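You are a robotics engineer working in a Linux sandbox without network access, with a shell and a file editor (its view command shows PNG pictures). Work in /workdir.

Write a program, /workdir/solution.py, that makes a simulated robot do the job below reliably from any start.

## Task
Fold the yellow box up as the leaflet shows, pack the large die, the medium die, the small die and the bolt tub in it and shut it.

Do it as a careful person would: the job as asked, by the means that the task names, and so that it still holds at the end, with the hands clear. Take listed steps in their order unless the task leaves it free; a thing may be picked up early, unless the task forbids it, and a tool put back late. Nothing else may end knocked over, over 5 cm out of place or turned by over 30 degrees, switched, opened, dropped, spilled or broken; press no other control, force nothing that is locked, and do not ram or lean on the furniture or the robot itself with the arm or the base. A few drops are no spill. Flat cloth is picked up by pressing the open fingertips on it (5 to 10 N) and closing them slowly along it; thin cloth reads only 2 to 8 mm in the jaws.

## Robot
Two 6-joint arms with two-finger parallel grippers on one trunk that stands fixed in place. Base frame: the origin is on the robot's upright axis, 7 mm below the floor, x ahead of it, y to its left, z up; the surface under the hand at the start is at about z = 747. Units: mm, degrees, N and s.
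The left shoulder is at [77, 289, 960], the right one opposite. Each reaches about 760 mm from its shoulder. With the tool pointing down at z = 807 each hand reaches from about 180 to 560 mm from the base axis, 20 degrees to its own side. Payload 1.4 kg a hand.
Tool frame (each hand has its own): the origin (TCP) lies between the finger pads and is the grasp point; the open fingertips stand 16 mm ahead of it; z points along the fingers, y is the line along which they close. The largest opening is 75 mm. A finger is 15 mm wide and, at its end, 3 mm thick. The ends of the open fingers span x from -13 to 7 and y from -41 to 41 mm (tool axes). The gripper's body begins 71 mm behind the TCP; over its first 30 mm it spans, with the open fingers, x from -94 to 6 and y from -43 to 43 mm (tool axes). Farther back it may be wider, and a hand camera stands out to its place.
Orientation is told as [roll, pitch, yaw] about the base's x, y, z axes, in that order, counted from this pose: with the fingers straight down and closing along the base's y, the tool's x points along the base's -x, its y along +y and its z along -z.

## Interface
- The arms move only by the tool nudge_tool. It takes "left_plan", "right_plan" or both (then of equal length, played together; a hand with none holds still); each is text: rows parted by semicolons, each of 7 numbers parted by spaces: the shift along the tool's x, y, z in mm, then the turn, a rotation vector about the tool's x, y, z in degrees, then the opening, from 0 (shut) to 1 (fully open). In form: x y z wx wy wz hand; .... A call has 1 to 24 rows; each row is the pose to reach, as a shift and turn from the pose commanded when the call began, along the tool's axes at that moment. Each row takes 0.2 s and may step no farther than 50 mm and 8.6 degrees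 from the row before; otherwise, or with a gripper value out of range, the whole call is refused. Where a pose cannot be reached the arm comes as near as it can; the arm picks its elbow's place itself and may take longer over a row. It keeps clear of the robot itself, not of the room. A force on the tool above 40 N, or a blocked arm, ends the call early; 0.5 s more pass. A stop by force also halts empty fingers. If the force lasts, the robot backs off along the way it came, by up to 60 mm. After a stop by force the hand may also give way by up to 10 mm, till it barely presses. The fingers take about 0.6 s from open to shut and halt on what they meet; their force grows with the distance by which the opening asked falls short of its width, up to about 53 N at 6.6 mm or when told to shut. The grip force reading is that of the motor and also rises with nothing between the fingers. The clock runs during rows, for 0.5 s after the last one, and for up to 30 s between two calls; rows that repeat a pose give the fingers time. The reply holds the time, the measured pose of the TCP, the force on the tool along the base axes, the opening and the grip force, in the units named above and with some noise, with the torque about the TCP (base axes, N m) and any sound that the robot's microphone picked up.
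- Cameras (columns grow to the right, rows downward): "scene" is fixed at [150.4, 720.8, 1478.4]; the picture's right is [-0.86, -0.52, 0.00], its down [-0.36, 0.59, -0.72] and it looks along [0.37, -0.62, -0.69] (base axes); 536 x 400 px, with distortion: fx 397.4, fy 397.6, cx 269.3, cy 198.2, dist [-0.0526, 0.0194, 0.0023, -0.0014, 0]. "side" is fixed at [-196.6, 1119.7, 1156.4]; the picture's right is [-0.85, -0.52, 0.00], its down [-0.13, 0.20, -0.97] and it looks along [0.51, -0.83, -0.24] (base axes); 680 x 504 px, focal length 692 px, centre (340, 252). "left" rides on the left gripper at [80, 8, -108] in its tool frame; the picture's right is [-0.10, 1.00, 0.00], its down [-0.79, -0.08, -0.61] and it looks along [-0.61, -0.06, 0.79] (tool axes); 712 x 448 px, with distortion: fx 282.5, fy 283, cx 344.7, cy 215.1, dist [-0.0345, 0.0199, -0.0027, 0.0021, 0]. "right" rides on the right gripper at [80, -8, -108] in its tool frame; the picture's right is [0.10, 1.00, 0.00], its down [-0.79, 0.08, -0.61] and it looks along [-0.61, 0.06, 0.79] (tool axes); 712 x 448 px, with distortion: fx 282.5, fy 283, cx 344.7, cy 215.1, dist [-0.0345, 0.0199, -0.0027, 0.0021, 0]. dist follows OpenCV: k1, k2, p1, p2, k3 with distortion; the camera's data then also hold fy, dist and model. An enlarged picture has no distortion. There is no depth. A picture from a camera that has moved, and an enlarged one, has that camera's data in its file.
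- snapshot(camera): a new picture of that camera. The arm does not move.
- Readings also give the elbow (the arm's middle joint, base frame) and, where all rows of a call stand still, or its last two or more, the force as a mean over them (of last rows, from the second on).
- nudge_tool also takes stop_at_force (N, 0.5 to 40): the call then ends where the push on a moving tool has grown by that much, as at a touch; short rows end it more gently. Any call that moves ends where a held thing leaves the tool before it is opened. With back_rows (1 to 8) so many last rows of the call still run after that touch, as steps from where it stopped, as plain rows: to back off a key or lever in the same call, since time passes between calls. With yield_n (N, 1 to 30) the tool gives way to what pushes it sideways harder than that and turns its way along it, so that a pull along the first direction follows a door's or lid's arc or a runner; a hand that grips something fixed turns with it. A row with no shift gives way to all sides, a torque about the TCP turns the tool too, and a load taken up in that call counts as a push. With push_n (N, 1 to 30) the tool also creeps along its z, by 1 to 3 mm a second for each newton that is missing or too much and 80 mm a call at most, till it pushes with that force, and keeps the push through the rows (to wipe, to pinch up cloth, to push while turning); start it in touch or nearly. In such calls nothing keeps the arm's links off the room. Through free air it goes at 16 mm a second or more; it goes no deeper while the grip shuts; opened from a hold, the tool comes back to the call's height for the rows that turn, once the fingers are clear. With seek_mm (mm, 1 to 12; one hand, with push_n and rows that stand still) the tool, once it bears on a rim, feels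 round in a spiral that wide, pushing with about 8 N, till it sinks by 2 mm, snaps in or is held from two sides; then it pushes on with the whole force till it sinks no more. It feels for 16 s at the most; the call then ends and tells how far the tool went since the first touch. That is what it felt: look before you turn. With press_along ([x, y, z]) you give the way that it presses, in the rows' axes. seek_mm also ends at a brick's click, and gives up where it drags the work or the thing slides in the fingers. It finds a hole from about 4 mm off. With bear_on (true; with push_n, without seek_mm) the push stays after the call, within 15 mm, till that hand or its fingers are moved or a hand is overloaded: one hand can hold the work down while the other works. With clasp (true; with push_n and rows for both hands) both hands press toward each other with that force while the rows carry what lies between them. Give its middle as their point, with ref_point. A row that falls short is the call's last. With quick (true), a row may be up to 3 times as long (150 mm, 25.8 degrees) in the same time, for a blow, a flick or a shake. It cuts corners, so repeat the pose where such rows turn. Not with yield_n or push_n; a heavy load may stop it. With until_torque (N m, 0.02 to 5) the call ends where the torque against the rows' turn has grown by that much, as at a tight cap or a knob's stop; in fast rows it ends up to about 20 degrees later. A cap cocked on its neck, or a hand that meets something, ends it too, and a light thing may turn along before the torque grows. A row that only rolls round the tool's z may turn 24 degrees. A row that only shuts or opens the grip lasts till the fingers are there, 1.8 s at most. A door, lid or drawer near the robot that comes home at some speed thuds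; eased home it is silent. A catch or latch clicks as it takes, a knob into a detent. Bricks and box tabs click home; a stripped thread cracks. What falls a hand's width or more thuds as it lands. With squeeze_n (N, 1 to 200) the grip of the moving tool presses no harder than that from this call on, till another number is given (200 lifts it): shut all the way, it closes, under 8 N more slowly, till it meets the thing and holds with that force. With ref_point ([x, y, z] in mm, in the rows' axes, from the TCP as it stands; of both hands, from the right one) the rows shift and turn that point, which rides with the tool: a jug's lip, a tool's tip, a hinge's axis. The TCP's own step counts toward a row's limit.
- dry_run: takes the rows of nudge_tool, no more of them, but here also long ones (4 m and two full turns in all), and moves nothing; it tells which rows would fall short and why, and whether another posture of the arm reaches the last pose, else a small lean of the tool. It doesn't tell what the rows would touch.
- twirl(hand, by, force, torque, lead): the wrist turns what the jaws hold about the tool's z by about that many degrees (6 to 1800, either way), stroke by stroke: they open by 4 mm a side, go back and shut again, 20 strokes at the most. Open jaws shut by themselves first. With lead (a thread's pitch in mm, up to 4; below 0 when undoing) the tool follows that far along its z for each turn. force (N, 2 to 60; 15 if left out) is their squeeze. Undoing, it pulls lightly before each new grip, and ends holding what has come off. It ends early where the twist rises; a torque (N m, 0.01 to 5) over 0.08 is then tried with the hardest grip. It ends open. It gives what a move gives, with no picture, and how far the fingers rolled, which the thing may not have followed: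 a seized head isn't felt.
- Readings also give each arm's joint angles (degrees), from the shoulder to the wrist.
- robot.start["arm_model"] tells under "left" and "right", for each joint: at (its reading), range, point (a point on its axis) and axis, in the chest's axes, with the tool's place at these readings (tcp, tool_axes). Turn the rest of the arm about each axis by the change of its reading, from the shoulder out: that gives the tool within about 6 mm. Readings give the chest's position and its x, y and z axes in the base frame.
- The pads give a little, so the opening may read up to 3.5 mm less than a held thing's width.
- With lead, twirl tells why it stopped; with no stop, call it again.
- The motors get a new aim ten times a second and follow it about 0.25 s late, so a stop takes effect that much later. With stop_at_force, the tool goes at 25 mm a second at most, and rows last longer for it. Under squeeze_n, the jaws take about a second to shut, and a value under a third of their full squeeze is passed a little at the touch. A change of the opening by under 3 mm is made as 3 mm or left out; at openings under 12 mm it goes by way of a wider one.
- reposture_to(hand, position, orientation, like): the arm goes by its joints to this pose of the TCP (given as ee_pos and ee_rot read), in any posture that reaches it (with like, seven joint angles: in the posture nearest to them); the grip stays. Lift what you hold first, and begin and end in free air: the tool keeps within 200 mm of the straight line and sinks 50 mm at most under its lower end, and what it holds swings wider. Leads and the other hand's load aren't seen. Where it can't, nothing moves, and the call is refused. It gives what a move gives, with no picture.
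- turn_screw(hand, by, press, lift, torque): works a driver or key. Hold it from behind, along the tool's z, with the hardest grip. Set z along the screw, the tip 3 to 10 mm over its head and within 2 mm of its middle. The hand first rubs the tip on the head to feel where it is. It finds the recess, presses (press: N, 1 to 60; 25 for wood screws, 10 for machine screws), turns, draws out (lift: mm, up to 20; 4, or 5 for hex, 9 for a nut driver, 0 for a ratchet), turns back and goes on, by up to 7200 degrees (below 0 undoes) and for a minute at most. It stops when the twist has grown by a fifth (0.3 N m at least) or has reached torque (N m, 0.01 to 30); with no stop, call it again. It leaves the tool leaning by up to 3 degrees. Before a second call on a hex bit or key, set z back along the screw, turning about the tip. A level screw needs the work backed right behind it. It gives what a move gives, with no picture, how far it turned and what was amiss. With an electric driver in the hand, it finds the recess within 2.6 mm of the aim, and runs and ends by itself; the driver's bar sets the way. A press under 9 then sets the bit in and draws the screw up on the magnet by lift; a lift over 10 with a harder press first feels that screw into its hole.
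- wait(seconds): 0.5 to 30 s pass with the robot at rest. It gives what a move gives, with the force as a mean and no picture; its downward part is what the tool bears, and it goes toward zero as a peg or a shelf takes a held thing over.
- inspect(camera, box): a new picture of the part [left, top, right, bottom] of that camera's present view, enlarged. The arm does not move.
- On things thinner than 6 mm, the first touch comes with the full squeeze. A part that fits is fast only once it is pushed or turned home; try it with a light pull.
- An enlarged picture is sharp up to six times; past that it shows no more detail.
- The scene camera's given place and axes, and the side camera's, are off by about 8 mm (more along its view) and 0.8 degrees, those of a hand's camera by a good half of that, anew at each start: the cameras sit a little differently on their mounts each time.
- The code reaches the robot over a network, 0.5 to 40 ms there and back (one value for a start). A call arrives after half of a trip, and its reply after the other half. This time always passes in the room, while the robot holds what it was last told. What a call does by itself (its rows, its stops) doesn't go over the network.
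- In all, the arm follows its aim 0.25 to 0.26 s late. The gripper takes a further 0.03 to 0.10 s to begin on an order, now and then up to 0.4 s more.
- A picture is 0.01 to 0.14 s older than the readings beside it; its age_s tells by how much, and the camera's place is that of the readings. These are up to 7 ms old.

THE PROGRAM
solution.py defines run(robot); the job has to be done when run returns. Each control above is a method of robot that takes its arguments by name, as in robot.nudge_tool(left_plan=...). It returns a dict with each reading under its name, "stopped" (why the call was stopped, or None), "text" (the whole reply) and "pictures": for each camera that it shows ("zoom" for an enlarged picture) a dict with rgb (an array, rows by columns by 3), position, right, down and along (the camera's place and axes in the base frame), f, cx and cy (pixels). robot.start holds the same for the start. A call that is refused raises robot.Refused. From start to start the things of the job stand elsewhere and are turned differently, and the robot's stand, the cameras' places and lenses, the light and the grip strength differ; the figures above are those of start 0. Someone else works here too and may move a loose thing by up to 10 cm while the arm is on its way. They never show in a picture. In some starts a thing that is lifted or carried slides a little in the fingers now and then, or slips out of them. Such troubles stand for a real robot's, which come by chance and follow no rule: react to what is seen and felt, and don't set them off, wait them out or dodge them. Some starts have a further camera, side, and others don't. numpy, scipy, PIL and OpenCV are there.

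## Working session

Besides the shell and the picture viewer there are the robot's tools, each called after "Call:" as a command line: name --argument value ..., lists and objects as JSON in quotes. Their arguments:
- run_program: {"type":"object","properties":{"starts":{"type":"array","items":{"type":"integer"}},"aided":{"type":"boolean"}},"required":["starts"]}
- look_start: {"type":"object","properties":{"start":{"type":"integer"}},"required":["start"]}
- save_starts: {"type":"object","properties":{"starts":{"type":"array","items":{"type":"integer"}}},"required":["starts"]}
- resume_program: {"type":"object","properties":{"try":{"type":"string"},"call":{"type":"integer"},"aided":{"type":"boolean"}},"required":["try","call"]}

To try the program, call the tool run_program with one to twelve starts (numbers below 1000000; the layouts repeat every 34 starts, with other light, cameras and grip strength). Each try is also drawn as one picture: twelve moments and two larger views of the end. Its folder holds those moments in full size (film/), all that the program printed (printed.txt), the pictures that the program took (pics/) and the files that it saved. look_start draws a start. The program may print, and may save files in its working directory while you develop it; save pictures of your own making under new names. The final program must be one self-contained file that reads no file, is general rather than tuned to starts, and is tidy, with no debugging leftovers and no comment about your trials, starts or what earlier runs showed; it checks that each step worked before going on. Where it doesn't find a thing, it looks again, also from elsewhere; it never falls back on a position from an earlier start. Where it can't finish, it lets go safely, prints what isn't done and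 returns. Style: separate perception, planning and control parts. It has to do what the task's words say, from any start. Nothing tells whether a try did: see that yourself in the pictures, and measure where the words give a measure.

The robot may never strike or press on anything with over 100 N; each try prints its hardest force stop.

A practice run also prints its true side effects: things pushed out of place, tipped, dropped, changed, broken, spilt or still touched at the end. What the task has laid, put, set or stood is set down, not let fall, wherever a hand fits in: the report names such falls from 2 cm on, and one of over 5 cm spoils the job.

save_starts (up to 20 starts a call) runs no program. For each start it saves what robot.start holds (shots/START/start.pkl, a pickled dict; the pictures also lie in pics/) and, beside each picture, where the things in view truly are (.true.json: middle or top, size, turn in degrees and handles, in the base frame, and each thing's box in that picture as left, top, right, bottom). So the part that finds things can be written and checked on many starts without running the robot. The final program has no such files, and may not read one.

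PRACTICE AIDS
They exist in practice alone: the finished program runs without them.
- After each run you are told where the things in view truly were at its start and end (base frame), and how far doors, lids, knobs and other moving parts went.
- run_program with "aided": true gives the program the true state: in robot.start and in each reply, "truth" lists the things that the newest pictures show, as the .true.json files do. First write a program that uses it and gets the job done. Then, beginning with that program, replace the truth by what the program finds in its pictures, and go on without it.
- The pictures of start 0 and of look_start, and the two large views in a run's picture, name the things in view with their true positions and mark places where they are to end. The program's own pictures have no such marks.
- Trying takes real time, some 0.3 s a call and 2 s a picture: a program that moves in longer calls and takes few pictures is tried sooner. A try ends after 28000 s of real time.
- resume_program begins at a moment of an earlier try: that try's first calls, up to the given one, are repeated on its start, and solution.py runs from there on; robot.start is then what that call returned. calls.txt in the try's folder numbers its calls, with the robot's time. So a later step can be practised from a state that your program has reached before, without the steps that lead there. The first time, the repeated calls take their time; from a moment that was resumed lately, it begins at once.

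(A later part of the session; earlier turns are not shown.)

```bash
cd /workdir && cat src/job.py src/packing.py && cat tmp/hooks.py
```

```text
COST_LIMITS = (7, 15, 40)


class Task:
    """One step of the job: the least angles that it has to leave, the plans by which it can be done, and the move that does it.

    The tasks that it needs have to be still in order whenever it is begun."""

    def __init__(self, label, least, plans, act, tries, needs=()):
        self.label, self.least, self.plans, self.act, self.tries, self.needs = label, least, plans, act, tries, needs
        self.leeway = 0

    def done(self, folds):
        """A crease that has been folded far enough, or as far as it will go, may sag a little."""
        lack = max(angle - folds[name] for name, angle in self.least.items())
        if lack < 0 or not self.tries:
            self.leeway = 4 if self.tries else 9
        return lack < self.leeway


def folding_stages(bench):
    """The leaflet's steps in their order; the tasks within a stage may be done in any order."""
    arms, rig = bench.rig.arms, bench.rig

    def task(label, least, move, act, tries, needs=()):
        return Task(label, least, lambda folds: [[move]], partial(act, bench), tries, needs)

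    def crease(name, goal, enough):
        return task(name, {name: enough}, bending(arms, name), partial(bend, goal=goal), 12)

    def ear(name, enough):
        return Task(name, {name: enough}, lambda folds: ear_plans(arms, name, folds[name]), partial(turn_ear, bench, name=name), 7)

    front_ears = [ear("near_front_ear", 77), ear("far_front_ear", 77)]
    back_ears = [ear("near_back_ear", 85), ear("far_back_ear", 85)]
    return [
        [crease("near_side", 168, 81), crease("far_side", 168, 81)],
        front_ears + back_ears,
        [task("front", {"front": 25}, front_raising(rig.right), raise_front, 7, front_ears)],
        [task("roll", {"front": 84, "roll": 165}, front_rolling(rig.right), roll_front, 7, front_ears)],
        [crease("near_wing", 180, 90), crease("far_wing", 180, 90), crease("flap", 108, 50)],
        [task("lid", {"back": 14}, lid_lifting(arms), lift_lid, 4, back_ears)],
        [task("back", {"back": 34}, lid_pushing(rig.left), push_lid_up, 4)],
    ]


def perform(bench, task, way, pin):
    """Does one move, with the other hand pinning the box or out of the way."""
    helper = bench.other(way.arm)
    task.tries -= 1
    if pin is None:
        bench.make_way(way.arm, bench.box.pose @ way.keys)
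    else:
        bench.pin(helper, bench.box.pose @ pin)
        bench.glance()
    try:
        task.act(way)
    except Hindered:
        way.cost += 3
        raise
    bench.unpin()


def bring_in_reach(bench, choices, later=()):
    """Of some tasks, each given by its plans, the number of the easiest with its way and pin, if one is in reach.

    Otherwise the box is shifted or an item cleared out of its way, and None is given."""
    room, arms = bench.room, bench.rig.arms
    options = [(k, *best_start(room, bench.box, plans, arms)) for k, plans in enumerate(choices)]
    *best, cost = min(options, key=lambda option: option[-1])
    for limit in COST_LIMITS:
        if cost < limit:
            return best
        if berth := best_berth(room, bench.box, arms, choices, later, limit):
            return relocate(bench, *berth)
        if limit > COST_LIMITS[0] and (item := item_in_the_way(room, bench.box, arms, choices, limit)):
            return set_aside(bench, item)
    raise GiveUp("the box cannot be brought within reach")


def persist(bench, step, tries):
    """Repeats a step till it tells that nothing is left to do; after a hindrance the hands let go and all is looked at anew."""
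    hindered = False
    for _ in range(tries):
        try:
            if hindered:
                bench.let_go()
                bench.examine()
                bench.find(bench.room.items)
            hindered = False
            if step():
                return True
        except Hindered as trouble:
            print("Trying again:", trouble)
            hindered = True
    return False


def fold_next(bench, stage, later):
    """Does one move for the easiest open task of a stage; tells whether the cameras show none to be open."""
    if len(stage) > 1 and all(task.done(bench.box.folds) for task in stage):
        bench.examine()
    folds = bench.box.folds
    left = [task for task in stage if not task.done(folds)]
    if undone := [need for task in left for need in task.needs if not need.done(folds)]:
        left, later = undone, left + later
    for task in left:
        if not task.tries:
            raise GiveUp(f"the {task.label} does not fold")
    if left and (easiest := bring_in_reach(bench, *([task.plans(folds) for task in tasks] for tasks in (left, later)))):
        perform(bench, left[easiest[0]], *easiest[1:])
    return not left


def last_moves(rig):
    return [lid_lowering(rig.left), flap_tucking(rig.right), stowing(rig.right)]


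def pack_next(bench):
    """Packs the first item that is not in the box; tells whether a last look shows them all in it."""
    left = [item for item in bench.room.items if not is_packed(bench.box, item)]
    if len(left) == len(bench.room.items) and not bring_in_reach(bench, [[last_moves(bench.rig)]]):
        return False
    if left:
        pack(bench, left[0])
    else:
        bench.find(bench.room.items)
    bench.glance([bench.rig.right])
    return not left and all(is_packed(bench.box, item) for item in bench.room.items)


def shut_next(bench):
    """Shuts the lid unless the cameras show it shut, and tells whether they do."""
    if not is_shut(bench.box):
        shut_lid(bench, *(best_way(bench.room, bench.box, move, bench.rig.arms)[0] for move in last_moves(bench.rig)[:2]))
    return is_shut(bench.box)


def is_shut(box):
    return box.folds["back"] > 82 and box.folds["back"] + box.folds["lid"] > 175


def do_job(bench):
    bench.survey()
    stages = folding_stages(bench)
    for k, stage in enumerate(stages):
        if not persist(bench, partial(fold_next, bench, stage, sum(stages[k + 1:], [])), 12 + 14 * len(stage)):
            raise GiveUp("the box is not folded up")
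    if not persist(bench, partial(pack_next, bench), 26):
        raise GiveUp("the box is not packed")
    if not persist(bench, partial(shut_next, bench), 4):
        raise GiveUp("the lid does not stay shut")


def run(robot):
    bench = Bench(robot)
    try:
        do_job(bench)
        print("The box is folded, packed and shut.")
    except (GiveUp, Hindered, robot.Refused) as trouble:
        print("Not done:", trouble)
        with suppress(robot.Refused):
            bench.let_go()
    for arm in bench.rig.arms:
        with suppress(Hindered, robot.Refused):
            bench.park(arm)
def take_up(bench, item, places):
    """Finds an item close by, grips it and lifts it. Gives the arm, the place to take it to and the tool pose there."""
    rig, width = bench.rig, min(2 * item.radius + GRIP_ROOM, JAWS)
    for _ in range(4):
        arm, grip, place, release, _ = best_transfer(bench.room, bench.box, rig.arms, item, places)
        bench.make_way(arm, np.array([grip, release]))
        bench.travel(arm, grip @ APPROACH, width)
        rig.settle(arm, tolerance=3)
        seen_at, likeness, _ = pinpoint(item, item.place, [bench.eyes.from_hand(arm)], bench.box)
        if likeness > ITEM_SEEN and np.linalg.norm(seen_at - item.place) < 10:
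            break
        bench.find([item])
    else:
        raise Hindered(f"the {item.name} does not stay in sight")
    grip, item.place = pose(p=seen_at - item.place) @ grip, seen_at
    rig.go({arm: [grip @ APPROACH, grip @ pose(p=(0, 0, -10))]}, 60)
    rig.settle(arm, tolerance=2)
    rig.go({arm: grip}, 40)
    rig.set_grip({arm: 0}, squeeze_n=25 if item.lidded else 45)
    check_hold(arm, item)
    item.place = None
    rig.go({arm: Step(arm.pose_at(raised(arm, grip, bench.room.level + 50)), force=(0, 0, item.weight))}, 80)
    return arm, place, release


def check_hold(arm, item):
    if arm.opening < item.radius:
        raise Hindered(f"the {item.name} is not in the hand")


def transfer(bench, item, places):
    """Takes an item to the best of some places and sets it down there."""
    rig = bench.rig
    arm, place, release = take_up(bench, item, places)
    bench.travel(arm, above(release, OVER_WALL), weight=item.weight)
    rig.settle(arm, tolerance=2)
    check_hold(arm, item)
    rig.go({arm: [Step(above(release, 8), force=(0, 0, item.weight)), Step(release, force=(0, 0, -3), speed=15)]}, 50)
    check_hold(arm, item)
    width = arm.opening + 12
    rig.go({arm: [Step(release, width)] * 3 + [above(release, OVER_WALL)]}, 70, squeeze_n=200)
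    item.place = place
    rig.set_grip({arm: 1})
    item.place, likeness, _ = pinpoint(item, place, [bench.eyes.from_hand(arm)], bench.box)
    if likeness < ITEM_SEEN:
        bench.find([item])


def set_aside(bench, item):
    """Stands an item on a free part of the table that is easy to reach."""
    transfer(bench, item, free_places(bench.room, bench.box, bench.rig.right, item))


def is_packed(box, item):
    return (np.abs(apply(inv(box.pose), item.place)[:2] - [0, 2]) + item.radius < [74, 54]).all()


def pack(bench, item):
    """Puts an item into a free corner of the box; one that stands too far off is first brought nearer."""
    room, box = bench.room, bench.box
    corners = free_corners(room, box, item)
    if best_transfer(room, box, bench.rig.arms, item, corners)[-1] > 25 and not item.fetched:
        item.fetched = True
        set_aside(bench, item)
    else:
        transfer(bench, item, corners)


def on_flap(hinge, lid, flap, along, push=0.0):
    """The waypoint, seen from the front wall's crease, with shut fingers on the flap of the lowered lid."""
    place = [-2 * FLOOR_HALF, WALL] + LID * ray(90 - lid) + along * ray(90 - lid - flap)
    return hinge.step(place, -40, 0, force=push * ray(-lid - flap))


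def shut_lid(bench, lowering, tucking):
    """One hand lowers the lid, the other tucks its flap in behind the front wall, and the first presses it home."""
    rig, upper, lower = bench.rig, lowering.arm, tucking.arm
    bench.make_way(upper, bench.box.pose @ lowering.keys)
    _, lid, along = raise_back_wall(bench, lowering)
    hinge = lowering.hinge.on(bench.box)
    rig.go({upper: [on_lid(hinge, 90, *stage, -35) for stage in np.linspace((lid, along), (66, 95), 6)[1:]]}, 50)
    rig.settle(upper, tolerance=2)
    bench.box = bench.box.folded({"back": 90, "lid": 66, "flap": min(bench.box.folds["flap"], 56)})
    bench.travel(lower, on_flap(tucking.hinge.on(bench.box), 66, bench.box.folds["flap"] - 28, 65).T, 0)
    bench.glance([lower], {"lid": (50, 75)})
    hinge, front = lowering.hinge.on(bench.box), tucking.hinge.on(bench.box)
    lid, flap = bench.box.folds["lid"], bench.box.folds["flap"]
    rig.go({lower: on_flap(front, lid, flap - 28, 36)})
    rig.settle(lower, tolerance=2)
    rig.go({lower: [on_flap(front, lid, angle, 31, 2) for angle in np.linspace(flap, 113, 5)]}, 30)
    bench.note("tucked", lower)
    rig.go({upper: on_lid(hinge, 90, 80, 95, -35, 1), lower: on_flap(front, 80, 108, 15, 2)}, 20)
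    bench.note("lowered", upper)
    rig.go({lower: [front.hand(place, -40) for place in ((8, 64), (60, 100))]}, 50)
    rig.go({upper: [on_lid(hinge, 90, 90, 100, -35, 2), on_lid(hinge, 90, 92, 100, -35, 8)]}, 30)
    bench.note("home", upper)
    rig.go({upper: [on_lid(hinge, 90, angle, 100, -35) for angle in (90, 70, 50, 20)]}, 50)
    bench.box = bench.box.folded({"back": 90, "lid": 89, "flap": 90})
    rig.take(rig.robot.wait(seconds=5))
    bench.observe([lower, upper], {"back": (30, 95), "lid": (10, 95)})
# ---------------- dev hooks
from copy import deepcopy
import pickle,time,base64,zlib,traceback
np.set_printoptions(precision=1,suppress=True,linewidth=200)
TN={'left side':'near_side','right side':'far_side','left front ear':'near_front_ear','left back ear':'near_back_ear','right front ear':'far_front_ear','right back ear':'far_back_ear','front wall':'front','wall top':'top','inner wall':'inner','back wall':'back','lid':'lid','left lid wing':'near_wing','right lid wing':'far_wing','lid flap':'flap'}
SHORT={'near_side':'ns','far_side':'fs','near_front_ear':'nfe','near_back_ear':'nbe','far_front_ear':'ffe','far_back_ear':'fbe','near_wing':'nw','far_wing':'fw'}
class D: n=0; t=0; truth={}; fresh=set(); M=np.eye(4); out=[]; obs=[]; states={}; calls=[]; t0=time.time(); pics=0
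def log(*a): D.out.append(' '.join(str(x) for x in a)); open('dev.txt','w').write('\n'.join(D.out)+'\n')
_print=print
def print(*a): log('PRINT #%d'%D.n,*a); _print(*[str(x)[:110] for x in a])
class Rec:
    def __init__(s,robot): s.r=robot; s.start=robot.start; s.Refused=robot.Refused; s.take(robot.start)
    def take(s,r):
        for t in r.get('truth',[]): n=t['name'].replace('yellow box ',''); n=TN.get(n,n); D.truth[n]=t; D.fresh.add(n)
        D.t=r.get('t',D.t)
    def __getattr__(s,n):
        f=getattr(s.r,n)
        def g(**k):
            D.n+=1; r=f(**k)
            if r.get('pictures'):
                s.take(r)
                for p in r['pictures'].values(): p['number']=D.pics; D.pics+=1
            D.t=r.get('t',D.t); D.calls.append((D.n,n,{k:v for k,v in r.items() if k not in('pictures','text')}))
            if r.get('heard') or r.get('stopped'): log('   [%d]'%D.n,r.get('heard') or '',(r.get('stopped') or '')[:70])
            return r
        return g
_vi=View.__init__
def _vinit(s,p): _vi(s,p); s.number=p.get('number')
View.__init__=_vinit
def vdata(v): return dict(number=v.number,pose=v.pose.copy(),spread=v.spread,hidden=zlib.compress(v.hidden.tobytes()))
def true_box():
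    b=D.truth['yellow box']; c=b['centre']
    B=D.M@level_pose(c[0],c[1],0,b['yaw']); B[2,3]=D.level
    return Box(B,{n:t['now'] for n,t in D.truth.items() if 'now' in t and n in PANELS})
def wrap(owner,name):
    def deco(f):
        old=getattr(owner,name) if owner else globals()[name]
        new=lambda *a,**k:f(old,*a,**k)
        setattr(owner,name,new) if owner else globals().__setitem__(name,new)
    return deco
def fs(F,names): return ' '.join('%s=%.0f'%(SHORT.get(n,n),F[n]) for n in names)
@wrap(None,'track_box')
def _(old,box,views,loose):
    rec=dict(n=D.n,pose=box.pose,folds=box.folds,loose=loose,views=[vdata(v) for v in views]); D.obs.append(rec)
    b=old(box,views,loose); s='  see#%d (%.0f,%.0f,%.0f) %s agree %.2f/%d'%(D.n,*b.pose[:2,3],yaw_of(b.pose),fs(b.folds,['roll' if n=='top' else n for n in loose]),*agreement(b,views))
    if gap(b.pose,box.pose)[0]>4 or gap(b.pose,box.pose)[1]>2: s+=' moved %.0f/%.0f'%gap(b.pose,box.pose)
    if D.truth:
        t=true_box(); rec.update(true_pose=t.pose,true_folds=t.folds,fresh=set(D.fresh))
        bad=[n for n in NAMES[1:] if n in D.fresh and abs(t.folds[m:='roll' if n in('top','inner') else n]-b.folds[m])>4]
        if bad: s+=' TRUE '+fs(t.folds,bad)+' SEEN '+fs(b.folds,bad)
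        if CHEAT: b=b.folded({n:t.folds[n] for n in bad})
        if 'yellow box' in D.fresh and (gap(t.pose,b.pose)[0]>3.5 or gap(t.pose,b.pose)[1]>1.5):
            s+=' POSE OFF %.1f/%.1f'%gap(t.pose,b.pose)
            if CHEAT: b=b.moved(t.pose)
        if D.truth['yellow box'].get('tilt'): s+=' tilt %s'%D.truth['yellow box']['tilt']
    log(s); return b
@wrap(None,'review_folds')
def _(old,box,views):
    D.obs[-1]['review']=True; b=old(box,views); c=[n for n in NAMES if abs(b.folds[n]-box.folds[n])>4]
    log('  examined#%d'%D.n,fs(b.folds,[n for n in NAMES if abs(b.folds[n])>3]),*(['WAS',fs(box.folds,c)] if c else [])); return box if CHEAT else b
@wrap(Bench,'examine')
def _(old,self,*a,**k): D.fresh.clear(); return old(self,*a,**k)
@wrap(Rig,'settle')
def _(old,self,*arms,**k):
    a=arms[0]; E=[]; dist=lambda:E.append(round(float(gap(a.pose@pose(p=TIP),a.aim@pose(p=TIP))[0]),1)); dist(); send=self.send
    self.send=lambda *x,**y:(send(*x,**y),dist())
    try: old(self,*arms,**k)
    finally:
        del self.send
        if max(E[1:]+[0])>5.5: log('   settle#%d'%D.n,a.hand[0],E)
@wrap(Bench,'glance')
def _(old,self,*a,**k): D.fresh.clear(); return old(self,*a,**k)
def _note(self,tag,arm):
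    s='   %s#%d tip %s dev %s op %.1f'%(tag,D.n,tip_of(inv(self.box.pose)@arm.pose),tip_of(inv(self.box.pose)@arm.pose)-tip_of(inv(self.box.pose)@arm.aim),arm.opening)
    if D.truth and NOTES:
        D.fresh.clear(); self.eyes.from_room(list(self.eyes.corrections)[-1],self.box.points()); F=true_box().folds
        s+=' '+fs(F,[n for n in NAMES if n in D.fresh and abs(F[n]-self.box.folds[n])>2 and not('ear' in n and abs(F[n]-90)<2)])
    log(s)
Bench.note=_note
@wrap(None,'calibrate_arms')
def _(old,*a): r=old(*a); D.res=r[1]; return r
@wrap(None,'calibrate_mount')
def _(old,arm,v): r=old(arm,v); log('mount',arm.hand,r,arm.mount[:3,3]-arm.stated_mount[:3,3]); return r
def checkpoint(b):
    room=(D.room,[i.__dict__ for i in b.room.items])
    D.states[D.n]=zlib.compress(pickle.dumps(dict(arms=[dict(a.__dict__,chain=None) for a in b.rig.arms],room=room,box=(b.box.pose,b.box.folds),rests=b.rests,corr=b.eyes.corrections,M=D.M,truth=D.truth,start=D.start,n=D.n,left=D.left)))
@wrap(Room,'__init__')
def _(old,r,*a): D.room=a; old(r,*a)
@wrap(None,'map_room')
def _(old,views,box):
    D.obs.append(dict(survey=[vdata(v) for v in views],pose=box.pose,truth=deepcopy(D.truth))); D.level=box.pose[2,3]
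    if D.truth: D.M=np.eye(4); D.M=box.pose@inv(true_box().pose)
    return old(views,box)
def ierr(i,p): return '%.0f'%np.linalg.norm(apply(D.M,D.truth[i.name]['centre'])[:2]-p[:2])+('T%s'%D.truth[i.name]['tilt'] if D.truth[i.name].get('tilt',0)>5 else '') if i.name in D.truth else '(%.0f,%.0f)'%tuple(p[:2])
@wrap(None,'find_items')
def _(old,items,places,views,box):
    D.finding=True; r=old(items,places,views,box); D.finding=False
    D.obs.append(dict(n=D.n,items=[i.name for i in items],views=[vdata(v) for v in views],pose=box.pose,folds=box.folds,truth=deepcopy(D.truth)))
    log('   find#%d'%D.n,len(views),[i.name[0]+ierr(i,p) for i,p in r.items()]); return r
@wrap(None,'pinpoint')
def _(old,i,near,views,box):
    r=old(i,near,views,box)
    if not getattr(D,'finding',0):
        D.obs.append(dict(n=D.n,items=[i.name],near=near,views=[vdata(v) for v in views],pose=box.pose,folds=box.folds,truth=deepcopy(D.truth)))
        log('   spot#%d %s shift %s like %.2f err'%(D.n,i.name,(r[0]-near)[:2],r[1]),ierr(i,r[0]))
    return r
@wrap(Bench,'survey')
def _(old,b):
    if STATE:
        for a,d in zip(b.rig.arms,STATE['arms']): d.pop('chain'); a.__dict__.update(d)
        r=STATE['room']
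        if isinstance(r,dict): r=((r['level'],r['inset']>0,r['fixtures']),[dict(place=np.r_[d['place'],r['level']]) for d in r['items']])
        b.room=Room(*r[0]); b.room.items=[Item(n) for n in ITEM_PROFILES]
        for i,d in zip(b.room.items,r[1]): i.place=d['place']
        b.box=Box(*STATE['box']); b.rests=STATE['rests']; b.eyes.corrections=STATE['corr']; D.M=STATE['M']; D.level=b.room.level
        b.glance(); return
    old(b)
    log('survey #%d t=%.0f wall %.0f'%(D.n,D.t,time.time()-D.t0),len(D.res),'rms',np.sqrt(((D.res*[1.5,1.5,1.5,.35,.35,.35])**2).mean(0)),list(b.eyes.corrections),b.box.pose[:3,3],'%.0f'%yaw_of(b.box.pose))
@wrap(None,'fold_next')
def _(old,b,stage,later):
    if STATE and STATE.get('left',99)<len(later): return True
    D.left=len(later); checkpoint(b)
    if any(t.label==STOP for t in stage): raise SystemError('dev stop')
    return old(b,stage,later)
for _n in('pack_next','shut_next'):
    @wrap(None,_n)
    def _(old,b,_n=_n):
        if STATE and STATE.get('left',99)==-2 and _n[0]=='p': return True
        D.left=-1-(_n[0]=='s'); checkpoint(b); log('#%d t=%.0f %s -'%(D.n,D.t,_n[:4]))
        if STOP==_n[:4]: raise SystemError('dev stop')
        return old(b)
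@wrap(None,'perform')
def _(old,b,task,way,pin):
    h=getattr(way,'hinge',None)
    log('#%d t=%.0f/%.0f %s %s'%(D.n,D.t,time.time()-D.t0,task.label,way.arm.hand[0]),(h.along,h.flip,h.slant) if h else (way.flip,way.lead,way.goal),'' if pin is None else 'pin %s tilt %.0f'%(tip_of(pin)[:2],np.degrees(np.arccos(-pin[2,2]))))
    return old(b,task,way,pin)
@wrap(None,'relocate')
def _(old,b,way,T): log('#%d t=%.0f %s %s to (%.0f,%.0f,%.0f)'%(D.n,D.t,'carry' if way.grips else 'drag',way.arm.hand[0],*T[:2,3],yaw_of(T))); return old(b,way,T)
@wrap(None,'run')
def _(old,robot):
    global STATE
    R=Rec(robot); STATE=BLOB and pickle.loads(zlib.decompress(base64.b64decode(BLOB[min(BLOB,key=lambda k:abs(k[0]-robot.start['t']) if 't' in robot.start else min(abs(x-sum(p['position'])) for x in k[1] for p in robot.start['pictures'].values()))] if len(BLOB)>1 else [*BLOB.values()][0])))
    if STATE:
        R.start=deepcopy(STATE['start']); D.n=STATE['n']; D.truth=STATE['truth'] if CHEAT else {}
        for p in R.start['pictures'].values(): p['rgb']=np.zeros(p['rgb'],np.uint8)
    if not STATE and int(abs(sum(R.start['pictures']['scene']['position']))*10)%2: R.start=dict(R.start,pictures={c:p for c,p in R.start['pictures'].items() if c!='side'})
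    D.start=dict(R.start,pictures={c:dict(p,rgb=p['rgb'].shape) for c,p in R.start['pictures'].items()})
    try: old(R)
    except SystemError: pass
    except Exception: log(traceback.format_exc()[-900:]); _print('CRASH',traceback.format_exc()[-300:])
    finally:
        log('END #%d t=%.0f wall %.0f'%(D.n,D.t,time.time()-D.t0)); pickle.dump(dict(obs=D.obs,states=D.states,calls=D.calls,M=D.M),open('dev.pkl','wb'))
```

```bash
cd /workdir && cat src/plan.py src/track.py && cat tmp/fb.py && ls runs 2>/dev/null | tail -3; ls
```

```text
def all_attitudes():
    """Tool orientations, upright or tilted up to 40 degrees any way, and their tilts."""
    tilts = [(0, 0)] + list(product((10, 20, 30, 40), range(0, 360, 30)))
    R = [rot([-sind(way), cosd(way), 0], tilt) @ rot("z", heading) @ TOOL_DOWN
         for tilt, way in tilts for heading in range(0, 360, 15)]
    return np.array(R), np.repeat([tilt for tilt, _ in tilts], 24)


ATTITUDES, TILTS = all_attitudes()
JOINT_STEPS = np.array([4.0, 4.5, 4.5, 6.5, 6.5, 7.5])


def shortfall(value, least, scale):
    """A cost that is nil down to the least value wanted and grows steeply below it."""
    return (np.maximum(least - value, 0) / scale) ** 4


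def strain(arm, q):
    """Cost of postures near a joint's limit or with the arm stretched out."""
    slack = arm.slack(q)
    return shortfall(slack, 13, 5) + 100 * (slack < 3) + (np.maximum(60 - q[..., 2], 0) / 15) ** 2


def crowding(room, arm, q, opening):
    """Cost of postures near the trunk or the things on the table."""
    balls = arm_balls(arm, q, opening)
    trunk = np.minimum(trunk_clearance(balls), trunk_clearance(arm_balls(arm, q, opening, as_read=True)))
    return shortfall(trunk, 24, 10) + shortfall(room.clearance(balls), 16, 7)


def raised(arm, T, level):
    """Motor angles with the fingertips raised to a level, and drawn in if the reach asks for it."""
    T = above(T, max(0, level - tip_of(T)[2]))
    inward = unit((arm.chain.points[0] - T[:3, 3]) * [1, 1, 0])
    q = arm.angles(np.array([pose(p=inward * pull) @ T for pull in range(0, 160, 10)]))
    return np.clip(q[(arm.slack(q) > 4).argmax()], arm.chain.low + 2, arm.chain.high - 2)


def route(room, box, arm, other, goal, opening, carried=0.0):
    """Motor angles, row by row, that take a hand through free air to a pose, and by how much (mm) they lack room."""
    end = arm.solve(goal)[0]
    best = (np.inf, None)
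    for height, drawn_in in ((0, 0), (75, 0), (110, 0), (160, 0), (110, 90), (160, 170), (240, 0), (240, 120)):
        stops = [arm.q_aim, raised(arm, arm.aim, room.level + height), raised(arm, goal, room.level + height), end]
        if drawn_in:
            middle = arm.pose_at((stops[1] + stops[2]) / 2)
            stops.insert(2, raised(arm, pose(p=(0, arm.side * drawn_in, 0)) @ middle, room.level + height))
        rows = np.vstack([np.linspace(a, b, int(np.ceil(np.max(np.abs(b - a) / JOINT_STEPS) - 0.02)) + 1)[1:]
                          for a, b in zip(stops, stops[1:])] + [end])
        q = np.vstack([arm.q_aim, rows])
        centres, radii = balls = arm_balls(arm, q, opening)
        gaps = np.array([box.clearance(balls) - carried, room.clearance(balls) - carried, trunk_clearance(balls),
                         (centres[..., 2] - radii).min(1) - room.level,
                         arm_clearance(arm, q, opening, other, other.q_aim, other.opening)])
        wanted = np.minimum([18, 22, 25, 25, 55], gaps[:, [0, -1]].min(1) - 3)
        lack = (wanted - gaps.min(1)).max()
        if lack < best[0]:
            best = (lack, rows)
        if lack <= 0:
            break
    return best[1], best[0]


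def in_hand_view(arm, poses, points):
    """For tool poses, how large each point looks to the hand camera: nil where the fingers or the frame hide it."""
    cameras = poses @ arm.mount
    local = (points - cameras[..., None, :3, 3]) @ cameras[..., :3, :3]
    depth = np.maximum(local[..., 2], 1)
    across, down = np.abs(local[..., 0]) / depth, local[..., 1] / depth
    return ((across < 1.15) & (down > -0.7) & (down < np.clip(across - 0.5, 0, 0.6))) * 200 / np.linalg.norm(local, axis=-1)


def lookouts(room, box, arm, other, points, heights=(80, 130), count=150):
    """Free postures from which the hand camera has the best view of some points, the best first."""
    tips = np.array(list(product(range(240, 600, 40), arm.side * np.arange(-280, 480, 40), room.level + np.array(heights))))
    tips = tips[np.argsort(np.linalg.norm(tips - points.mean(0), axis=1))[:90 * len(heights)]]
    poses = poses_of(ATTITUDES[TILTS <= 30][::5, None], tips).reshape(-1, 4, 4)
    q = arm.angles(poses)
    easy = strain(arm, q) < 0.3
    q = q[easy][np.argsort(-in_hand_view(arm, poses[easy], points).sum(1))[:4 * count]]
    free = (trunk_clearance(arm_balls(arm, q, JAWS)) > 40) & (room.clearance(arm_balls(arm, q, JAWS)) > 35)
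    free &= box.clearance(arm_balls(arm, q, JAWS)) > 22
    return q[free & (arm_clearance(arm, q, JAWS, other, other.q_aim, other.opening) > 70)][:count]


def spread_out(postures, count, start):
    """A few postures that differ most from each other, in an order that is quick to go through."""
    picked = [postures[0]]
    while len(picked) < count:
        gaps = np.linalg.norm((postures[:, None] - picked) * [2, 1.5, 1, 1, 1.5, 0.6], axis=-1)
        picked.append(postures[gaps.min(1).argmax()])
    tour = [start]
    while picked:
        tour.append(picked.pop(int(np.argmin([np.abs((q - tour[-1]) / JOINT_STEPS).max() for q in picked]))))
    return tour[1:]


def resting_pose(room, box, arm, eyes):
    """A pose to the arm's own side in which it hides little of the work from the fixed cameras."""
    tips = np.array(list(product((230, 280, 330, 380), arm.side * np.arange(400, 660, 50), [room.level + 190])))
    attitudes = np.array([rot("z", arm.side * heading) @ TOOL_DOWN for heading in (0, 40, 80)])
    poses = poses_of(attitudes[:, None], tips).reshape(-1, 4, 4)
    q = arm.angles(poses)
    centres, radii = arm_balls(arm, q, JAWS)
    cost = strain(arm, q) + crowding(room, arm, q, JAWS) + np.abs(poses[:, 1, 3]) / 1500
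    work = apply(box.pose, list(product((-130, 0, 130), (-300, -150, -70, 70, 150, 280), [20])))
    for eye, weight in zip(eyes, (2, 0.7)):
        aside = np.linalg.norm(np.cross(centres[..., None, :] - eye, unit(work - eye)), axis=-1)
        cost = cost + weight * (aside < radii[:, None]).any(1).mean(1)
    return poses[cost.argmin()]
CARRIES = np.array([[crease in lineage(name) for crease in NAMES] for name in NAMES])
EDGE_CONTRAST, SURPRISE, BOX_SEEN = 20.0, 10.0, 0.25
FOLD_RANGES = ([{name: (-3, 112)} for name in ("near_side", "far_side")] + [{"front": (-3, 93), "top": (-5, 185)}]
               + [{name: (-30, 118)} for name in NAMES if name.endswith("ear")] + [{"back": (-3, 93), "lid": (-15, 100)}]
               + [{name: (-3, 112)} for name in ("near_wing", "far_wing", "flap")])
SPRUNG_SHAPES = ({"front": 50, "top": 40, "inner": 60}, {"front": 48, "top": 35, "inner": 25},
                 {"back": 58, "lid": 50, "flap": 58}, {"back": 58, "lid": 50, "flap": 0})


def card_met(frames, eye, targets):
    """For rays from the eye through targets, how far (mm) past the target each panel is met; infinite where it isn't."""
    R, p = frames[:, :3, :3], frames[:, None, :3, 3]
    start, way = (eye - p) @ R, (targets - eye) @ R
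    share = (CARD / 2 - start[..., 2]) / np.where(np.abs(way[..., 2]) < 1e-6, 1e-6, way[..., 2])
    met = panel_at(start[..., :2] + share[..., None] * way[..., :2]) == np.arange(len(frames))[:, None]
    return np.where(met & (share > 0), (share - 1) * np.linalg.norm(targets - eye, axis=1), np.inf).T


class Edges:
    """The rims of the named panels that a view ought to show, and how far off (mm) it shows an edge for each."""

    def __init__(self, view, box, names, reach):
        frames, eye = np.array(list(box.panels.values())), view.pose[:3, 3]
        folds = np.abs([box.folds[name] for name in NAMES])
        chosen = np.isin(RIM_PANEL, [NAMES.index(name) for name in names])
        chosen &= (RIM_BEYOND < 0) | (folds[np.maximum(RIM_PANEL, RIM_BEYOND)] > 25)
        panel, cut = RIM_PANEL[chosen], RIM_BEYOND[chosen] < 0
        R = frames[panel, :3, :3]
        points, outward, face = turned(R, RIM_POINT[chosen]) + frames[panel, :3, 3], turned(R, RIM_NORMAL[chosen]), R[..., 2]
        sight = unit(eye - points)
        facing = (sight * face).sum(1)
        points = points + face * np.sign(facing)[:, None] * CARD / 2
        across = unit(np.cross(sight, np.cross(outward, face))) * np.sign(facing)[:, None]
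        own = np.eye(len(NAMES), dtype=bool)[panel]
        covered = ((card_met(frames, eye, points) < 0) & ~own).any(1)
        backed = (np.isfinite(card_met(frames, eye, points + 2.5 * across)) & ~own).any(1)
        shown = view.sees(points) & view.sees(points + 3 * across) & ~covered & (np.abs(facing) > 0.08) & (cut | ~backed)
        self.panel, self.points, self.across, self.backed = panel[shown], points[shown], across[shown], backed[shown]
        self.measure(view, reach)

    def measure(self, view, reach):
        pixels = view.project(self.points)
        per_mm = view.project(self.points + self.across) - pixels
        self.grain = np.maximum(1 / (np.linalg.norm(per_mm, axis=1) + 1e-6), 0.6)
        steps = np.linspace(-reach, reach, 2 * int(np.clip(2.5 * reach, 4, 30)) + 1)
        inner, outer = (sample(view.smooth, pixels[:, None] + per_mm[:, None] * (steps + s * self.grain[:, None])[..., None])
                        for s in (-1.3, 1.3))
        drop = yellowness(inner) - yellowness(outer)
        shading = 0.8 * np.abs(inner[..., 1] - outer[..., 1]) * (np.minimum(yellowness(inner), yellowness(outer)) > 35)
        contrast = np.where(self.backed[:, None], np.maximum(drop, shading), drop)
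        k, rows = (contrast * (1 - 0.3 * (steps / reach) ** 2))[:, 1:-1].argmax(1) + 1, np.arange(len(pixels))
        a, b, c = (contrast[rows, k + i] for i in (-1, 0, 1))
        self.offset = steps[k] + (steps[1] - steps[0]) * np.clip(0.5 * (a - c) / np.minimum(a - 2 * b + c, -1e-6), -1, 1)
        self.found = b > EDGE_CONTRAST
        self.strength = np.clip(b / EDGE_CONTRAST - 0.5, 0, 1)

    def score(self):
        """Rims that are shown count for this shape of the box, missing ones against it."""
        return (self.strength - np.where(self.backed, 0.3, 0.5)).sum()


def edge_rows(edges, box, view):
    """How the edges move with the box's shift and turn and its folds, and with the camera's turn and shift."""
    frames = box.panels
    axes = np.array([frames[name][:3, :3] @ [*PANELS[name][2], 0] for name in NAMES])
    pivots = np.array([apply(frames[name], [*PANELS[name][1], CARD / 2]) for name in NAMES])
    axes[0] = [0, 0, 1]
    turns = (np.cross(axes, edges.points[:, None] - pivots) * edges.across[:, None]).sum(-1) * CARRIES[edges.panel]
    camera = np.c_[np.radians(np.cross(edges.points - view.pose[:3, 3], edges.across)), edges.across]
    return np.c_[edges.across[:, :2], np.radians(turns)], -camera


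def fit_box(box, views, reaches, place_spread, fold_spread, names=NAMES):
    """Fits the box, and the views' poses within their spread, to the edges. Gives it and the doubt about each fold."""
    spread = np.concatenate([np.array([1, 1, 0.3]) * place_spread, [fold_spread.get(name, 0.01) for name in NAMES[1:]]]
                            + [view.spread for view in views])
    total, count = np.zeros(len(spread)), len(NAMES) + 2
    for reach in reaches:
        rows, offsets, grains = [], [], []
        for k, view in enumerate(views):
            edges = Edges(view, box, names, reach)
            row = np.zeros((len(edges.points), len(spread)))
            row[:, :count], row[:, count + 6 * k:count + 6 * k + 6] = edge_rows(edges, box, view)
            used = edges.found & ((reach < 5) | ~edges.backed)
            rows.append(row[used]), offsets.append(edges.offset[used]), grains.append(edges.grain[used])
        J, offset, grain = np.vstack(rows), np.concatenate(offsets), np.concatenate(grains)
        step = np.zeros(len(spread))
        for scale in (0.6, 0.3, 0.2, 0.2):
            weight = 1 / (1 + ((offset - J @ step) / (scale * reach + 0.2 * grain)) ** 2) / (2.5 * grain + 0.2 * reach) ** 2
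            H = (J.T * weight) @ J + np.diag(spread ** -2.0)
            step = np.linalg.solve(H, (J.T * weight) @ offset - total / spread ** 2)
        total += step
        box = Box(level_pose(*(box.pose[:3, 3] + [*step[:2], 0]), yaw_of(box.pose) + step[2]),
                  {name: box.folds[name] + change for name, change in zip(NAMES[1:], step[3:])})
        for view, change in zip(views, step[count:].reshape(-1, 6)):
            view.pose = pose(nudged(change)[:3, :3] @ view.pose[:3, :3], view.pose[:3, 3] + change[3:])
    return box, dict(zip(NAMES, np.sqrt(np.diag(np.linalg.inv(H)))[2:]))


def agreement(box, views, names=NAMES):
    """The share of the box's outline that the views show where it ought to be, and the number of such points."""
    edges = [Edges(view, box, names, 3.0) for view in views]
    good = np.concatenate([(e.found & (np.abs(e.offset) < 0.7 + 0.6 * e.grain))[~e.backed] for e in edges])
    return good.sum() / max(len(good), 1), good.sum()


def is_seen(box, views):
    return agreement(box, views)[0] > BOX_SEEN


def search_place(box, views, span=130.0, turn=45.0):
    """The place near its last one at which most of the box falls on yellow."""
    body = apply(inv(box.pose), box.points())[::17]
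    shifts = np.array(list(product(np.linspace(-span, span, 27), np.linspace(-span, span, 27), [0]))) + box.pose[:3, 3]
    masks = [cv2.GaussianBlur((yellowness(view.smooth) > 45).astype(np.float32), (0, 0), 2) for view in views]
    best = (-np.inf, box)
    for yaw in yaw_of(box.pose) + np.linspace(-turn, turn, 19):
        points = body @ rot("z", yaw).T + shifts[:, None]
        score = sum(np.where(view.sees(points), sample(mask, view.project(points)), 0.75).sum(1) for view, mask in zip(views, masks))
        if score.max() > best[0]:
            best = (score.max(), box.moved(level_pose(*shifts[score.argmax()], yaw)))
    return best[1]


def likeness(box, views, names):
    return sum(Edges(view, box, names, 1.6).score() for view in views)


def search_fold(box, views, name, low, high, apart=()):
    """The box with one crease at the angle that the views bear out best. The front wall's top counts as one with the next."""
    names = [panel for panel in carried_by(name) if panel not in apart]
    angles = np.arange(low, high + 1, 2.5)
    if name == "top":
        name, shapes = "roll", [{"top": share * angle, "inner": (1 - share) * angle} for angle in angles for share in (0.1, 0.5, 0.75, 0.97)]
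    else:
        shapes = [{name: angle} for angle in angles]
    return max(map(box.folded, shapes), key=lambda b: likeness(b, views, names) - 0.05 * abs(b.folds[name] - box.folds[name]))


def search_folds(box, views, loose):
    """The box fitted to the views after a search through the range of each loose crease."""
    for name, (low, high) in loose.items():
        later = [crease for crease in loose if name in lineage(crease)[1:]]
        box = search_fold(box, views, name, low, high, carried_by(*later))
    return fit_box(box, views, (4.5, 3, 2, 1.5), 3, {name: 15 if name in loose else 4 for name in NAMES})[0]


def is_missing(box, views, name):
    """Whether the views lack much of the rim that they ought to show of a panel."""
    shown = np.concatenate([Edges(view, box, ["inner" if name == "top" else name], 1.6).strength for view in views])
    return shown.sum() < max(0.6 * len(shown), 10)


def track_box(box, views, loose):
    """Follows the box from its expected state; loose gives the range of each crease that may be far from that.

    Where that fits badly, it is also tried sprung open and at other places."""
    steady = [name for name in NAMES if name not in carried_by(*loose)]
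    shapes = [box] + [box.folded(shape) for shape in SPRUNG_SHAPES if set(list(shape)[:2]) <= set(loose)]
    fits = []
    for elsewhere, shape in product((False, True), shapes):
        tried = [copy(view) for view in views]
        fit = fit_box(search_place(shape, views) if elsewhere else shape, tried, (14, 9, 6, 4, 2.5), 15, {}, steady)[0]
        if shape is not box:
            fit = fit_box(fit, tried, (14, 9, 6), 3, dict.fromkeys(carried_by(*loose), 8))[0]
        fit = search_folds(fit, tried, loose if shape is box else {})
        fits.append((likeness(fit, tried, NAMES) - SURPRISE * elsewhere, fit, tried))
        if max(agreement(*fit[1:])[0] for fit in fits) > (0.55 if shape is shapes[-1] else 0.8):
            break
    _, fit, tried = max(fits, key=lambda fit: fit[0])
    views[:] = tried
    return fit


def review_folds(box, views):
    """The box with any crease put right that the views clearly show at quite another angle."""
    for ranges in FOLD_RANGES:
        other = search_folds(box, [copy(view) for view in views], ranges)
        if likeness(other, views, NAMES) > likeness(box, views, NAMES) + SURPRISE and not is_missing(other, views, list(ranges)[-1]):
            box = other
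    return box
"""fb.py RUNGLOB: flat bends: way, lean steps, opening after closing, forces, result"""
import sys,glob,re,pickle,numpy as np
for d in sorted(sum((glob.glob(f'/workdir/runs/{a}*') for a in sys.argv[1:]),[])):
    L=open(d+'/dev.txt').read().splitlines(); C={c[0]:c for c in pickle.load(open(d+'/dev.pkl','rb'))['calls']}; ang={}; rows={}
    for i,l in enumerate(L):
        m=re.match(r'#(\d+) t=\S+ (\w+_side|\w+_wing|flap) (\w) (\(.*?\))',l)
        if not m: continue
        n,name,h=int(m[1]),m[2],dict(l='left',r='right')[m[3]]
        s=[re.match(r'\s+see#(\d+) \((.*?)\) \w+=(-?\d+)',x) for x in L[i+1:i+5]]; s=[x for x in s if x]
        if not s: continue
        before=ang.get(name,0); ang[name]=int(s[0][3])
        if before>4: continue
        R=[C[k][2] for k in range(n+1,int(s[0][1])) if C[k][1]=='nudge_tool']
        op=[r[h+'_opening'] for r in R]
        rows.setdefault(f'{d[-11:]} {name} {m[3]}{m[4]}',[]).append('%.1f/%.0f>%s'%(op[-3],R[-3][h+'_finger_force'],s[0][3]))
    for k,v in rows.items(): print(k.replace(' ','',0),' '.join(v[:3]+v[3:][-3:]),len(v))
126_start44
126_start48
126_start61
pics
runs
shots
solution.py
src
src_old
start0
tmp
```

```bash
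cd /workdir && cat tmp/h2.py tmp/mk.py tmp/xn.py tmp/x3.py tmp/lg.py; python tmp/fb.py 126 119
```

```text
"""h2.py RUN call: loads a checkpoint as bench b (offline)"""
exec(open('/workdir/tmp/lib.py').read()); import zlib,time
def load(run,n):
    d=pickle.load(open(glob.glob(f'/workdir/runs/{run}/dev.pkl')[0],'rb')); S=pickle.loads(zlib.decompress(d['states'][n])); st=S['start']
    for p in st['pictures'].values(): p['rgb']=np.zeros(p['rgb'],np.uint8)
    b=Bench(type('R',(),dict(start=st)))
    for a,x in zip(b.rig.arms,S['arms']): x.pop('chain'); a.__dict__.update(x)
    b.room=Room(*S['room'][0]); b.room.items=[Item(n) for n in ITEM_PROFILES]
    for i,x in zip(b.room.items,S['room'][1]): i.place=x['place']
    b.box=Box(*S['box']); b.rests=S['rests']; b.eyes.corrections=S['corr']; return b,d
"""mk.py [final] [run=NNN call=N] [STOP=label CHEAT=0 NOTES=0] [extra=file]: builds solution.py from src (+ dev hooks)."""
import sys,pickle,base64,glob,os
os.chdir('/workdir'); o=dict(a.split('=') for a in sys.argv[1:] if '=' in a)
s='\n\n'.join(open(f'src/{p}.py').read() for p in open('src/ORDER').read().split())
if 'final' not in sys.argv:
    blob=None
    if 'at' in o:
        blob={}
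        for x in o['at'].split(','):
            r,n=x.split(':'); d=pickle.load(open(f'runs/{r}/dev.pkl','rb'))
            import zlib; P=pickle.loads(zlib.decompress(d['states'][int(n)]))['start']['pictures']
            blob[([c[2]['t'] for c in d['calls'] if c[0]<=int(n) and 't' in c[2]]+[0])[-1 if int(n)<d['calls'][0][0] else -2],tuple(float(sum(p['position'])) for p in P.values())]=base64.b64encode(d['states'][int(n)])
    s+='\n\nBLOB=%r\nSTOP=%r\nCHEAT=%s\nNOTES=%s\n'%(blob,o.get('STOP'),o.get('CHEAT',1),o.get('NOTES',1))+open('tmp/hooks.py').read()
    if 'extra' in o: s+=open('tmp/'+o['extra']).read()
compile(s,'s','exec'); open('solution.py','w').write(s); print(len(s.splitlines()),'lines')

def nt(bench,arm,hinge,tag,finger=-1):
    p,l=hinge.place_of(arm,finger); D.fresh.clear(); bench.eyes.from_room('scene',bench.box.points()); F=true_box().folds
    log('  ',tag,'(%.0f,%.0f) l%.0f w%.0f F%.0f,%.0f |'%(*p,l,arm.opening,*(hinge.frame[:3,:3].T@arm.force)[[0,2]]),' '.join('%.0f%s'%(F[n],'' if n in D.fresh else '?') for n in('front','top','inner','near_side','far_side','near_front_ear','far_front_ear')))

def nt(bench,arm,hinge,tag,finger=-1):
    p,l=hinge.place_of(arm,finger); D.fresh.clear(); bench.eyes.from_room('scene',bench.box.points()); F=true_box().folds
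    log('  ',tag,'(%.0f,%.0f) l%.0f w%.0f F%.0f,%.0f |'%(*p,l,arm.opening,*(hinge.frame[:3,:3].T@arm.force)[[0,2]]),' '.join('%.0f%s'%(F[n],'' if n in D.fresh else '?') for n in('front','top','inner','near_side','far_side','near_front_ear','far_front_ear')))
Bench.note=lambda s,tag,arm: nt(s,arm,Hinge('front',0,-1,0,s.box),tag,-(tag=='rolling'))
"""lg.py RUN [fromcall]: compact log"""
import sys,glob,re
for d in sorted(glob.glob(f'/workdir/runs/{sys.argv[1]}*')):
    out=[]; last=None; n0=int(sys.argv[2]) if len(sys.argv)>2 and sys.argv[2]!='v' else 0; on=not n0
    for l in open(d+'/dev.txt').read().splitlines():
        m=re.match(r'#(\d+) t=(\S+) (\w+) (\w)(.*)',l)
        if m and int(m[1])>=n0: on=True
        if not on or (not any('#' in o[:3] for o in out) and l.startswith(('   find','survey')) and not n0 and 'v' not in sys.argv) or 'left the tool' in l or l.startswith('mount') or 'frame off' in l: continue
        if m:
            if m[3] in('carry','drag'): out.append(f'\n#{m[1]} {m[3]} {m[4]}{m[5]}'); last=None
            elif m[3]!=last: out.append(f'\n#{m[1]} {m[3]} {m[4]}:'); last=m[3]
            continue
        m=re.match(r'\s+see#(\d+) \(.*?\) (.*?) ?agree (\S+)/(\d+)(.*)',l)
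        if m:
            s=','.join(x.split('=')[1] for x in m[2].split()); e=m[5]
            if float(m[3])<.7: e=f' ag{m[3]}'+e
            t=re.search(r' TRUE (.*?) SEEN (.*?)( POSE.*| tilt.*|$)',e)
            if t:
                p=[(a,b.split('=')[1]) for a,b in zip(t[1].split(),t[2].split())]; p=[f'{a}(seen {b})' for a,b in p if abs(float(a.split('=')[1])-float(b))>6]
                e=e.replace(t[0],''.join(' '+x for x in p)+t[3])
            if s or e: out.append(' '+s+(f' [#{m[1]}{e}]' if e else ''))
        else: out.append('\n'+l[:170]); last=None
    print('==',d.split('/')[-1],''.join(out))
119_start10 near_side l(40, -1, 10) 64.8/7>18 1
119_start10 far_side l(40, 1, -20) 50.3/0>0 52.2/1>18 2
119_start10 near_wing l(200, 1, 0) 63.6/11>19 1
119_start10 far_wing l(200, 1, 0) 45.5/0>15 1
119_start10 flap l(0, 1, 0) 44.8/0>22 1
/119_start2 near_side r(-40, 1, -10) 63.0/10>21 1
/119_start2 far_side r(-40, -1, 20) 63.6/7>-1 60.0/6>-1 62.4/7>-1 63.5/6>-1 57.4/10>1 57.1/9>5 6
119_start26 far_side l(40, -1, 0) 50.2/0>22 1
119_start26 near_side l(0, -1, 0) 68.2/8>0 68.4/8>0 65.4/10>17 3
/119_start7 near_side l(0, -1, 20) 67.7/8>0 67.7/9>1 69.2/8>1 64.4/10>18 4
/119_start7 far_side l(40, -1, -20) 50.7/0>3 50.3/0>8 2
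/119_start7 flap l(0, 1, 0) 62.9/9>0 60.7/9>18 2
/119_start7 near_wing l(200, -1, 0) 58.5/9>18 1
/119_start7 far_wing l(200, 1, 0) 44.0/0>17 1
126_start35 near_side l(40, 1, 20) 61.9/9>1 62.4/11>1 64.8/8>1 64.3/7>1 64.3/9>4 61.7/8>23 6
126_start35 far_side l(40, -1, -10) 53.5/0>10 1
126_start35 flap l(0, 1, 0) 61.7/7>1 61.2/8>1 58.6/10>19 3
126_start35 far_wing l(200, 1, 0) 44.6/0>19 1
126_start35 near_wing l(216, 1, -10) 61.7/14>11 1
126_start37 far_side l(0, 1, 0) 65.4/12>19 1
126_start37 near_side l(-40, -1, 0) 63.8/14>18 1
126_start37 far_wing l(184, 1, 0) 63.8/9>0 1
126_start37 far_wing l(184, 1, 10) 60.8/8>22 1
126_start37 near_wing l(200, -1, 0) 63.8/10>1 63.1/11>0 66.1/9>0 65.4/8>0 65.7/9>0 59.7/14>23 7
126_start37 flap l(-40, 1, 0) 67.3/10>1 66.9/9>1 64.2/8>1 66.5/9>1 67.3/10>1 66.5/8>1 12
126_start44 near_side l(40, -1, 10) 64.1/8>17 1
126_start44 far_side l(40, 1, -20) 50.3/0>-0 52.0/0>-0 52.7/0>-0 51.9/0>-0 52.5/0>-0 53.4/0>-0 12
```

```bash
cd /workdir && head -c 2500 runs/126_start48/dev.txt; echo; echo ----; cat runs/126_start61/dev.txt | cut -c1-250; echo ----; cat runs/126_start40/dev.txt | cut -c1-200
```

```text
mount left True [-7.5 -2.9  5.7]
mount right True [-0.4  0.8  1.1]
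   find#51 1 ['l2', 'm1', 'b1']
   find#53 2 ['l3', 'm2', 'b4']
   find#55 3 ['l3', 'm2', 'b4']
   find#58 4 ['m2', 's6', 'l3', 'b4']
survey #58 t=85 wall 78 14 rms [0.8 0.8 1.1 0.1 0.2 0.2] ['scene'] [515.4 216.5 736.8] 9
#58 t=85 drag l to (450,220,9)
  see#65 (511,217,9)  agree 0.99/585 moved 61/0
#65 t=101 drag l to (450,220,9)
  see#72 (508,217,9)  agree 0.98/589 moved 58/0
#72 t=115 drag l to (450,220,9)
  see#79 (505,217,9)  agree 0.98/606 moved 55/0
#79 t=128 drag l to (450,220,9)
  see#86 (501,218,9)  agree 0.97/509 moved 51/0
#86 t=141 drag l to (450,220,9)
  see#93 (499,218,9)  agree 0.98/510 moved 49/0
#93 t=154 drag l to (450,220,9)
  see#100 (497,219,9)  agree 0.98/514 moved 47/0
#100 t=167 drag l to (450,220,9)
  see#106 (496,219,9)  agree 0.97/527 moved 46/0
#106 t=179 drag l to (450,220,9)
  see#113 (494,219,9)  agree 0.97/526 moved 44/0
#113 t=191 drag l to (450,220,9)
  see#120 (493,219,10)  agree 0.96/534 moved 43/0
#120 t=204 drag l to (450,220,10)
  see#127 (491,219,10)  agree 0.97/538 moved 41/0
#127 t=216 drag l to (450,220,10)
  see#134 (490,219,10)  agree 0.97/539 moved 40/0
#134 t=229 drag l to (450,220,10)
  see#141 (489,219,10)  agree 0.97/530 moved 39/0
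#141 t=242 drag l to (450,220,10)
  see#148 (489,219,10)  agree 0.97/536 moved 39/0
#148 t=254 drag l to (450,220,10)
  see#158 (487,219,10)  agree 0.98/525 moved 37/0
#158 t=269 drag l to (450,220,10)
  see#165 (486,219,10)  agree 0.97/518 moved 36/0
#165 t=282 drag l to (450,220,10)
  see#172 (486,219,10)  agree 0.97/528 moved 36/0
#172 t=294 drag l to (450,220,10)
  see#179 (486,219,10)  agree 0.98/521 moved 36/0
#179 t=307 drag l to (450,220,10)
  see#186 (484,219,10)  agree 0.98/527 moved 34/0
#186 t=320 drag l to (450,220,10)
  see#193 (483,220,10)  agree 0.97/522 moved 33/0
#193 t=332 drag l to (450,220,10)
  see#200 (483,220,10)  agree 0.98/526 moved 33/0
#200 t=345 drag l to (450,220,10)
  see#207 (483,220,10)  agree 0.98/524 moved 33/0
#207 t=357 drag l to (450,220,10)
  see#214 (482,220,10)  agree 0.98/520 moved 32/0
#214 t=370 drag l to (450,220,10)
  see#221 (482,220,10)  agree 0.98/526 moved 32/0
#221 t=382 drag l to (450,220,10)
  see#228 (482,220,10)  agree 0.98/523 moved 32/0
#228 t=394 drag l to (450,220,10)
  see#235 (482,220,10)  agree 0.98/524 moved 32/0
#235 t=406 drag l to (450,220,10)
  see#242 (481,220,10)  agree 0.98/525 moved 31/0
#242 t=419 drag l to (450,220,10)
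  see#249 (481,220,10
----
PRINT #13 Not done: left hand out of reach, approached as far as the arm can row 5 (row 5: the arm would meet the robot's body; short by 7.0 mm and 4.0 degrees)
END #19 t=27 wall 22
----
mount left True [-2.2  2.   2.7]
mount right True [-1.   2.9  0. ]
   find#57 2 ['l1', 's1', 'b1']
   find#59 3 ['l2', 's1', 'b0']
   find#62 4 ['s1', 'l2', 'b0']
   find#65 5 ['s1', 'l2', 'b0']
   find#67 6 ['s1', 'l2', 'b0']
   find#69 7 ['s1', 'l2', 'b0']
   find#71 8 ['s1', 'l2', 'b0']
   find#73 9 ['s1', 'l2', 'b0']
   find#75 10 ['s1', 'l1', 'b0']
   find#77 11 ['s1', 'l1', 'b0']
   find#80 12 ['s1', 'l1', 'b0']
   find#83 13 ['s1', 'l1', 'b0']
   find#86 14 ['s1', 'l1', 'b0']
   find#88 15 ['s1', 'l1', 'b0']
PRINT #91 Not done: the medium die cannot be found
END #96 t=211 wall 188
```

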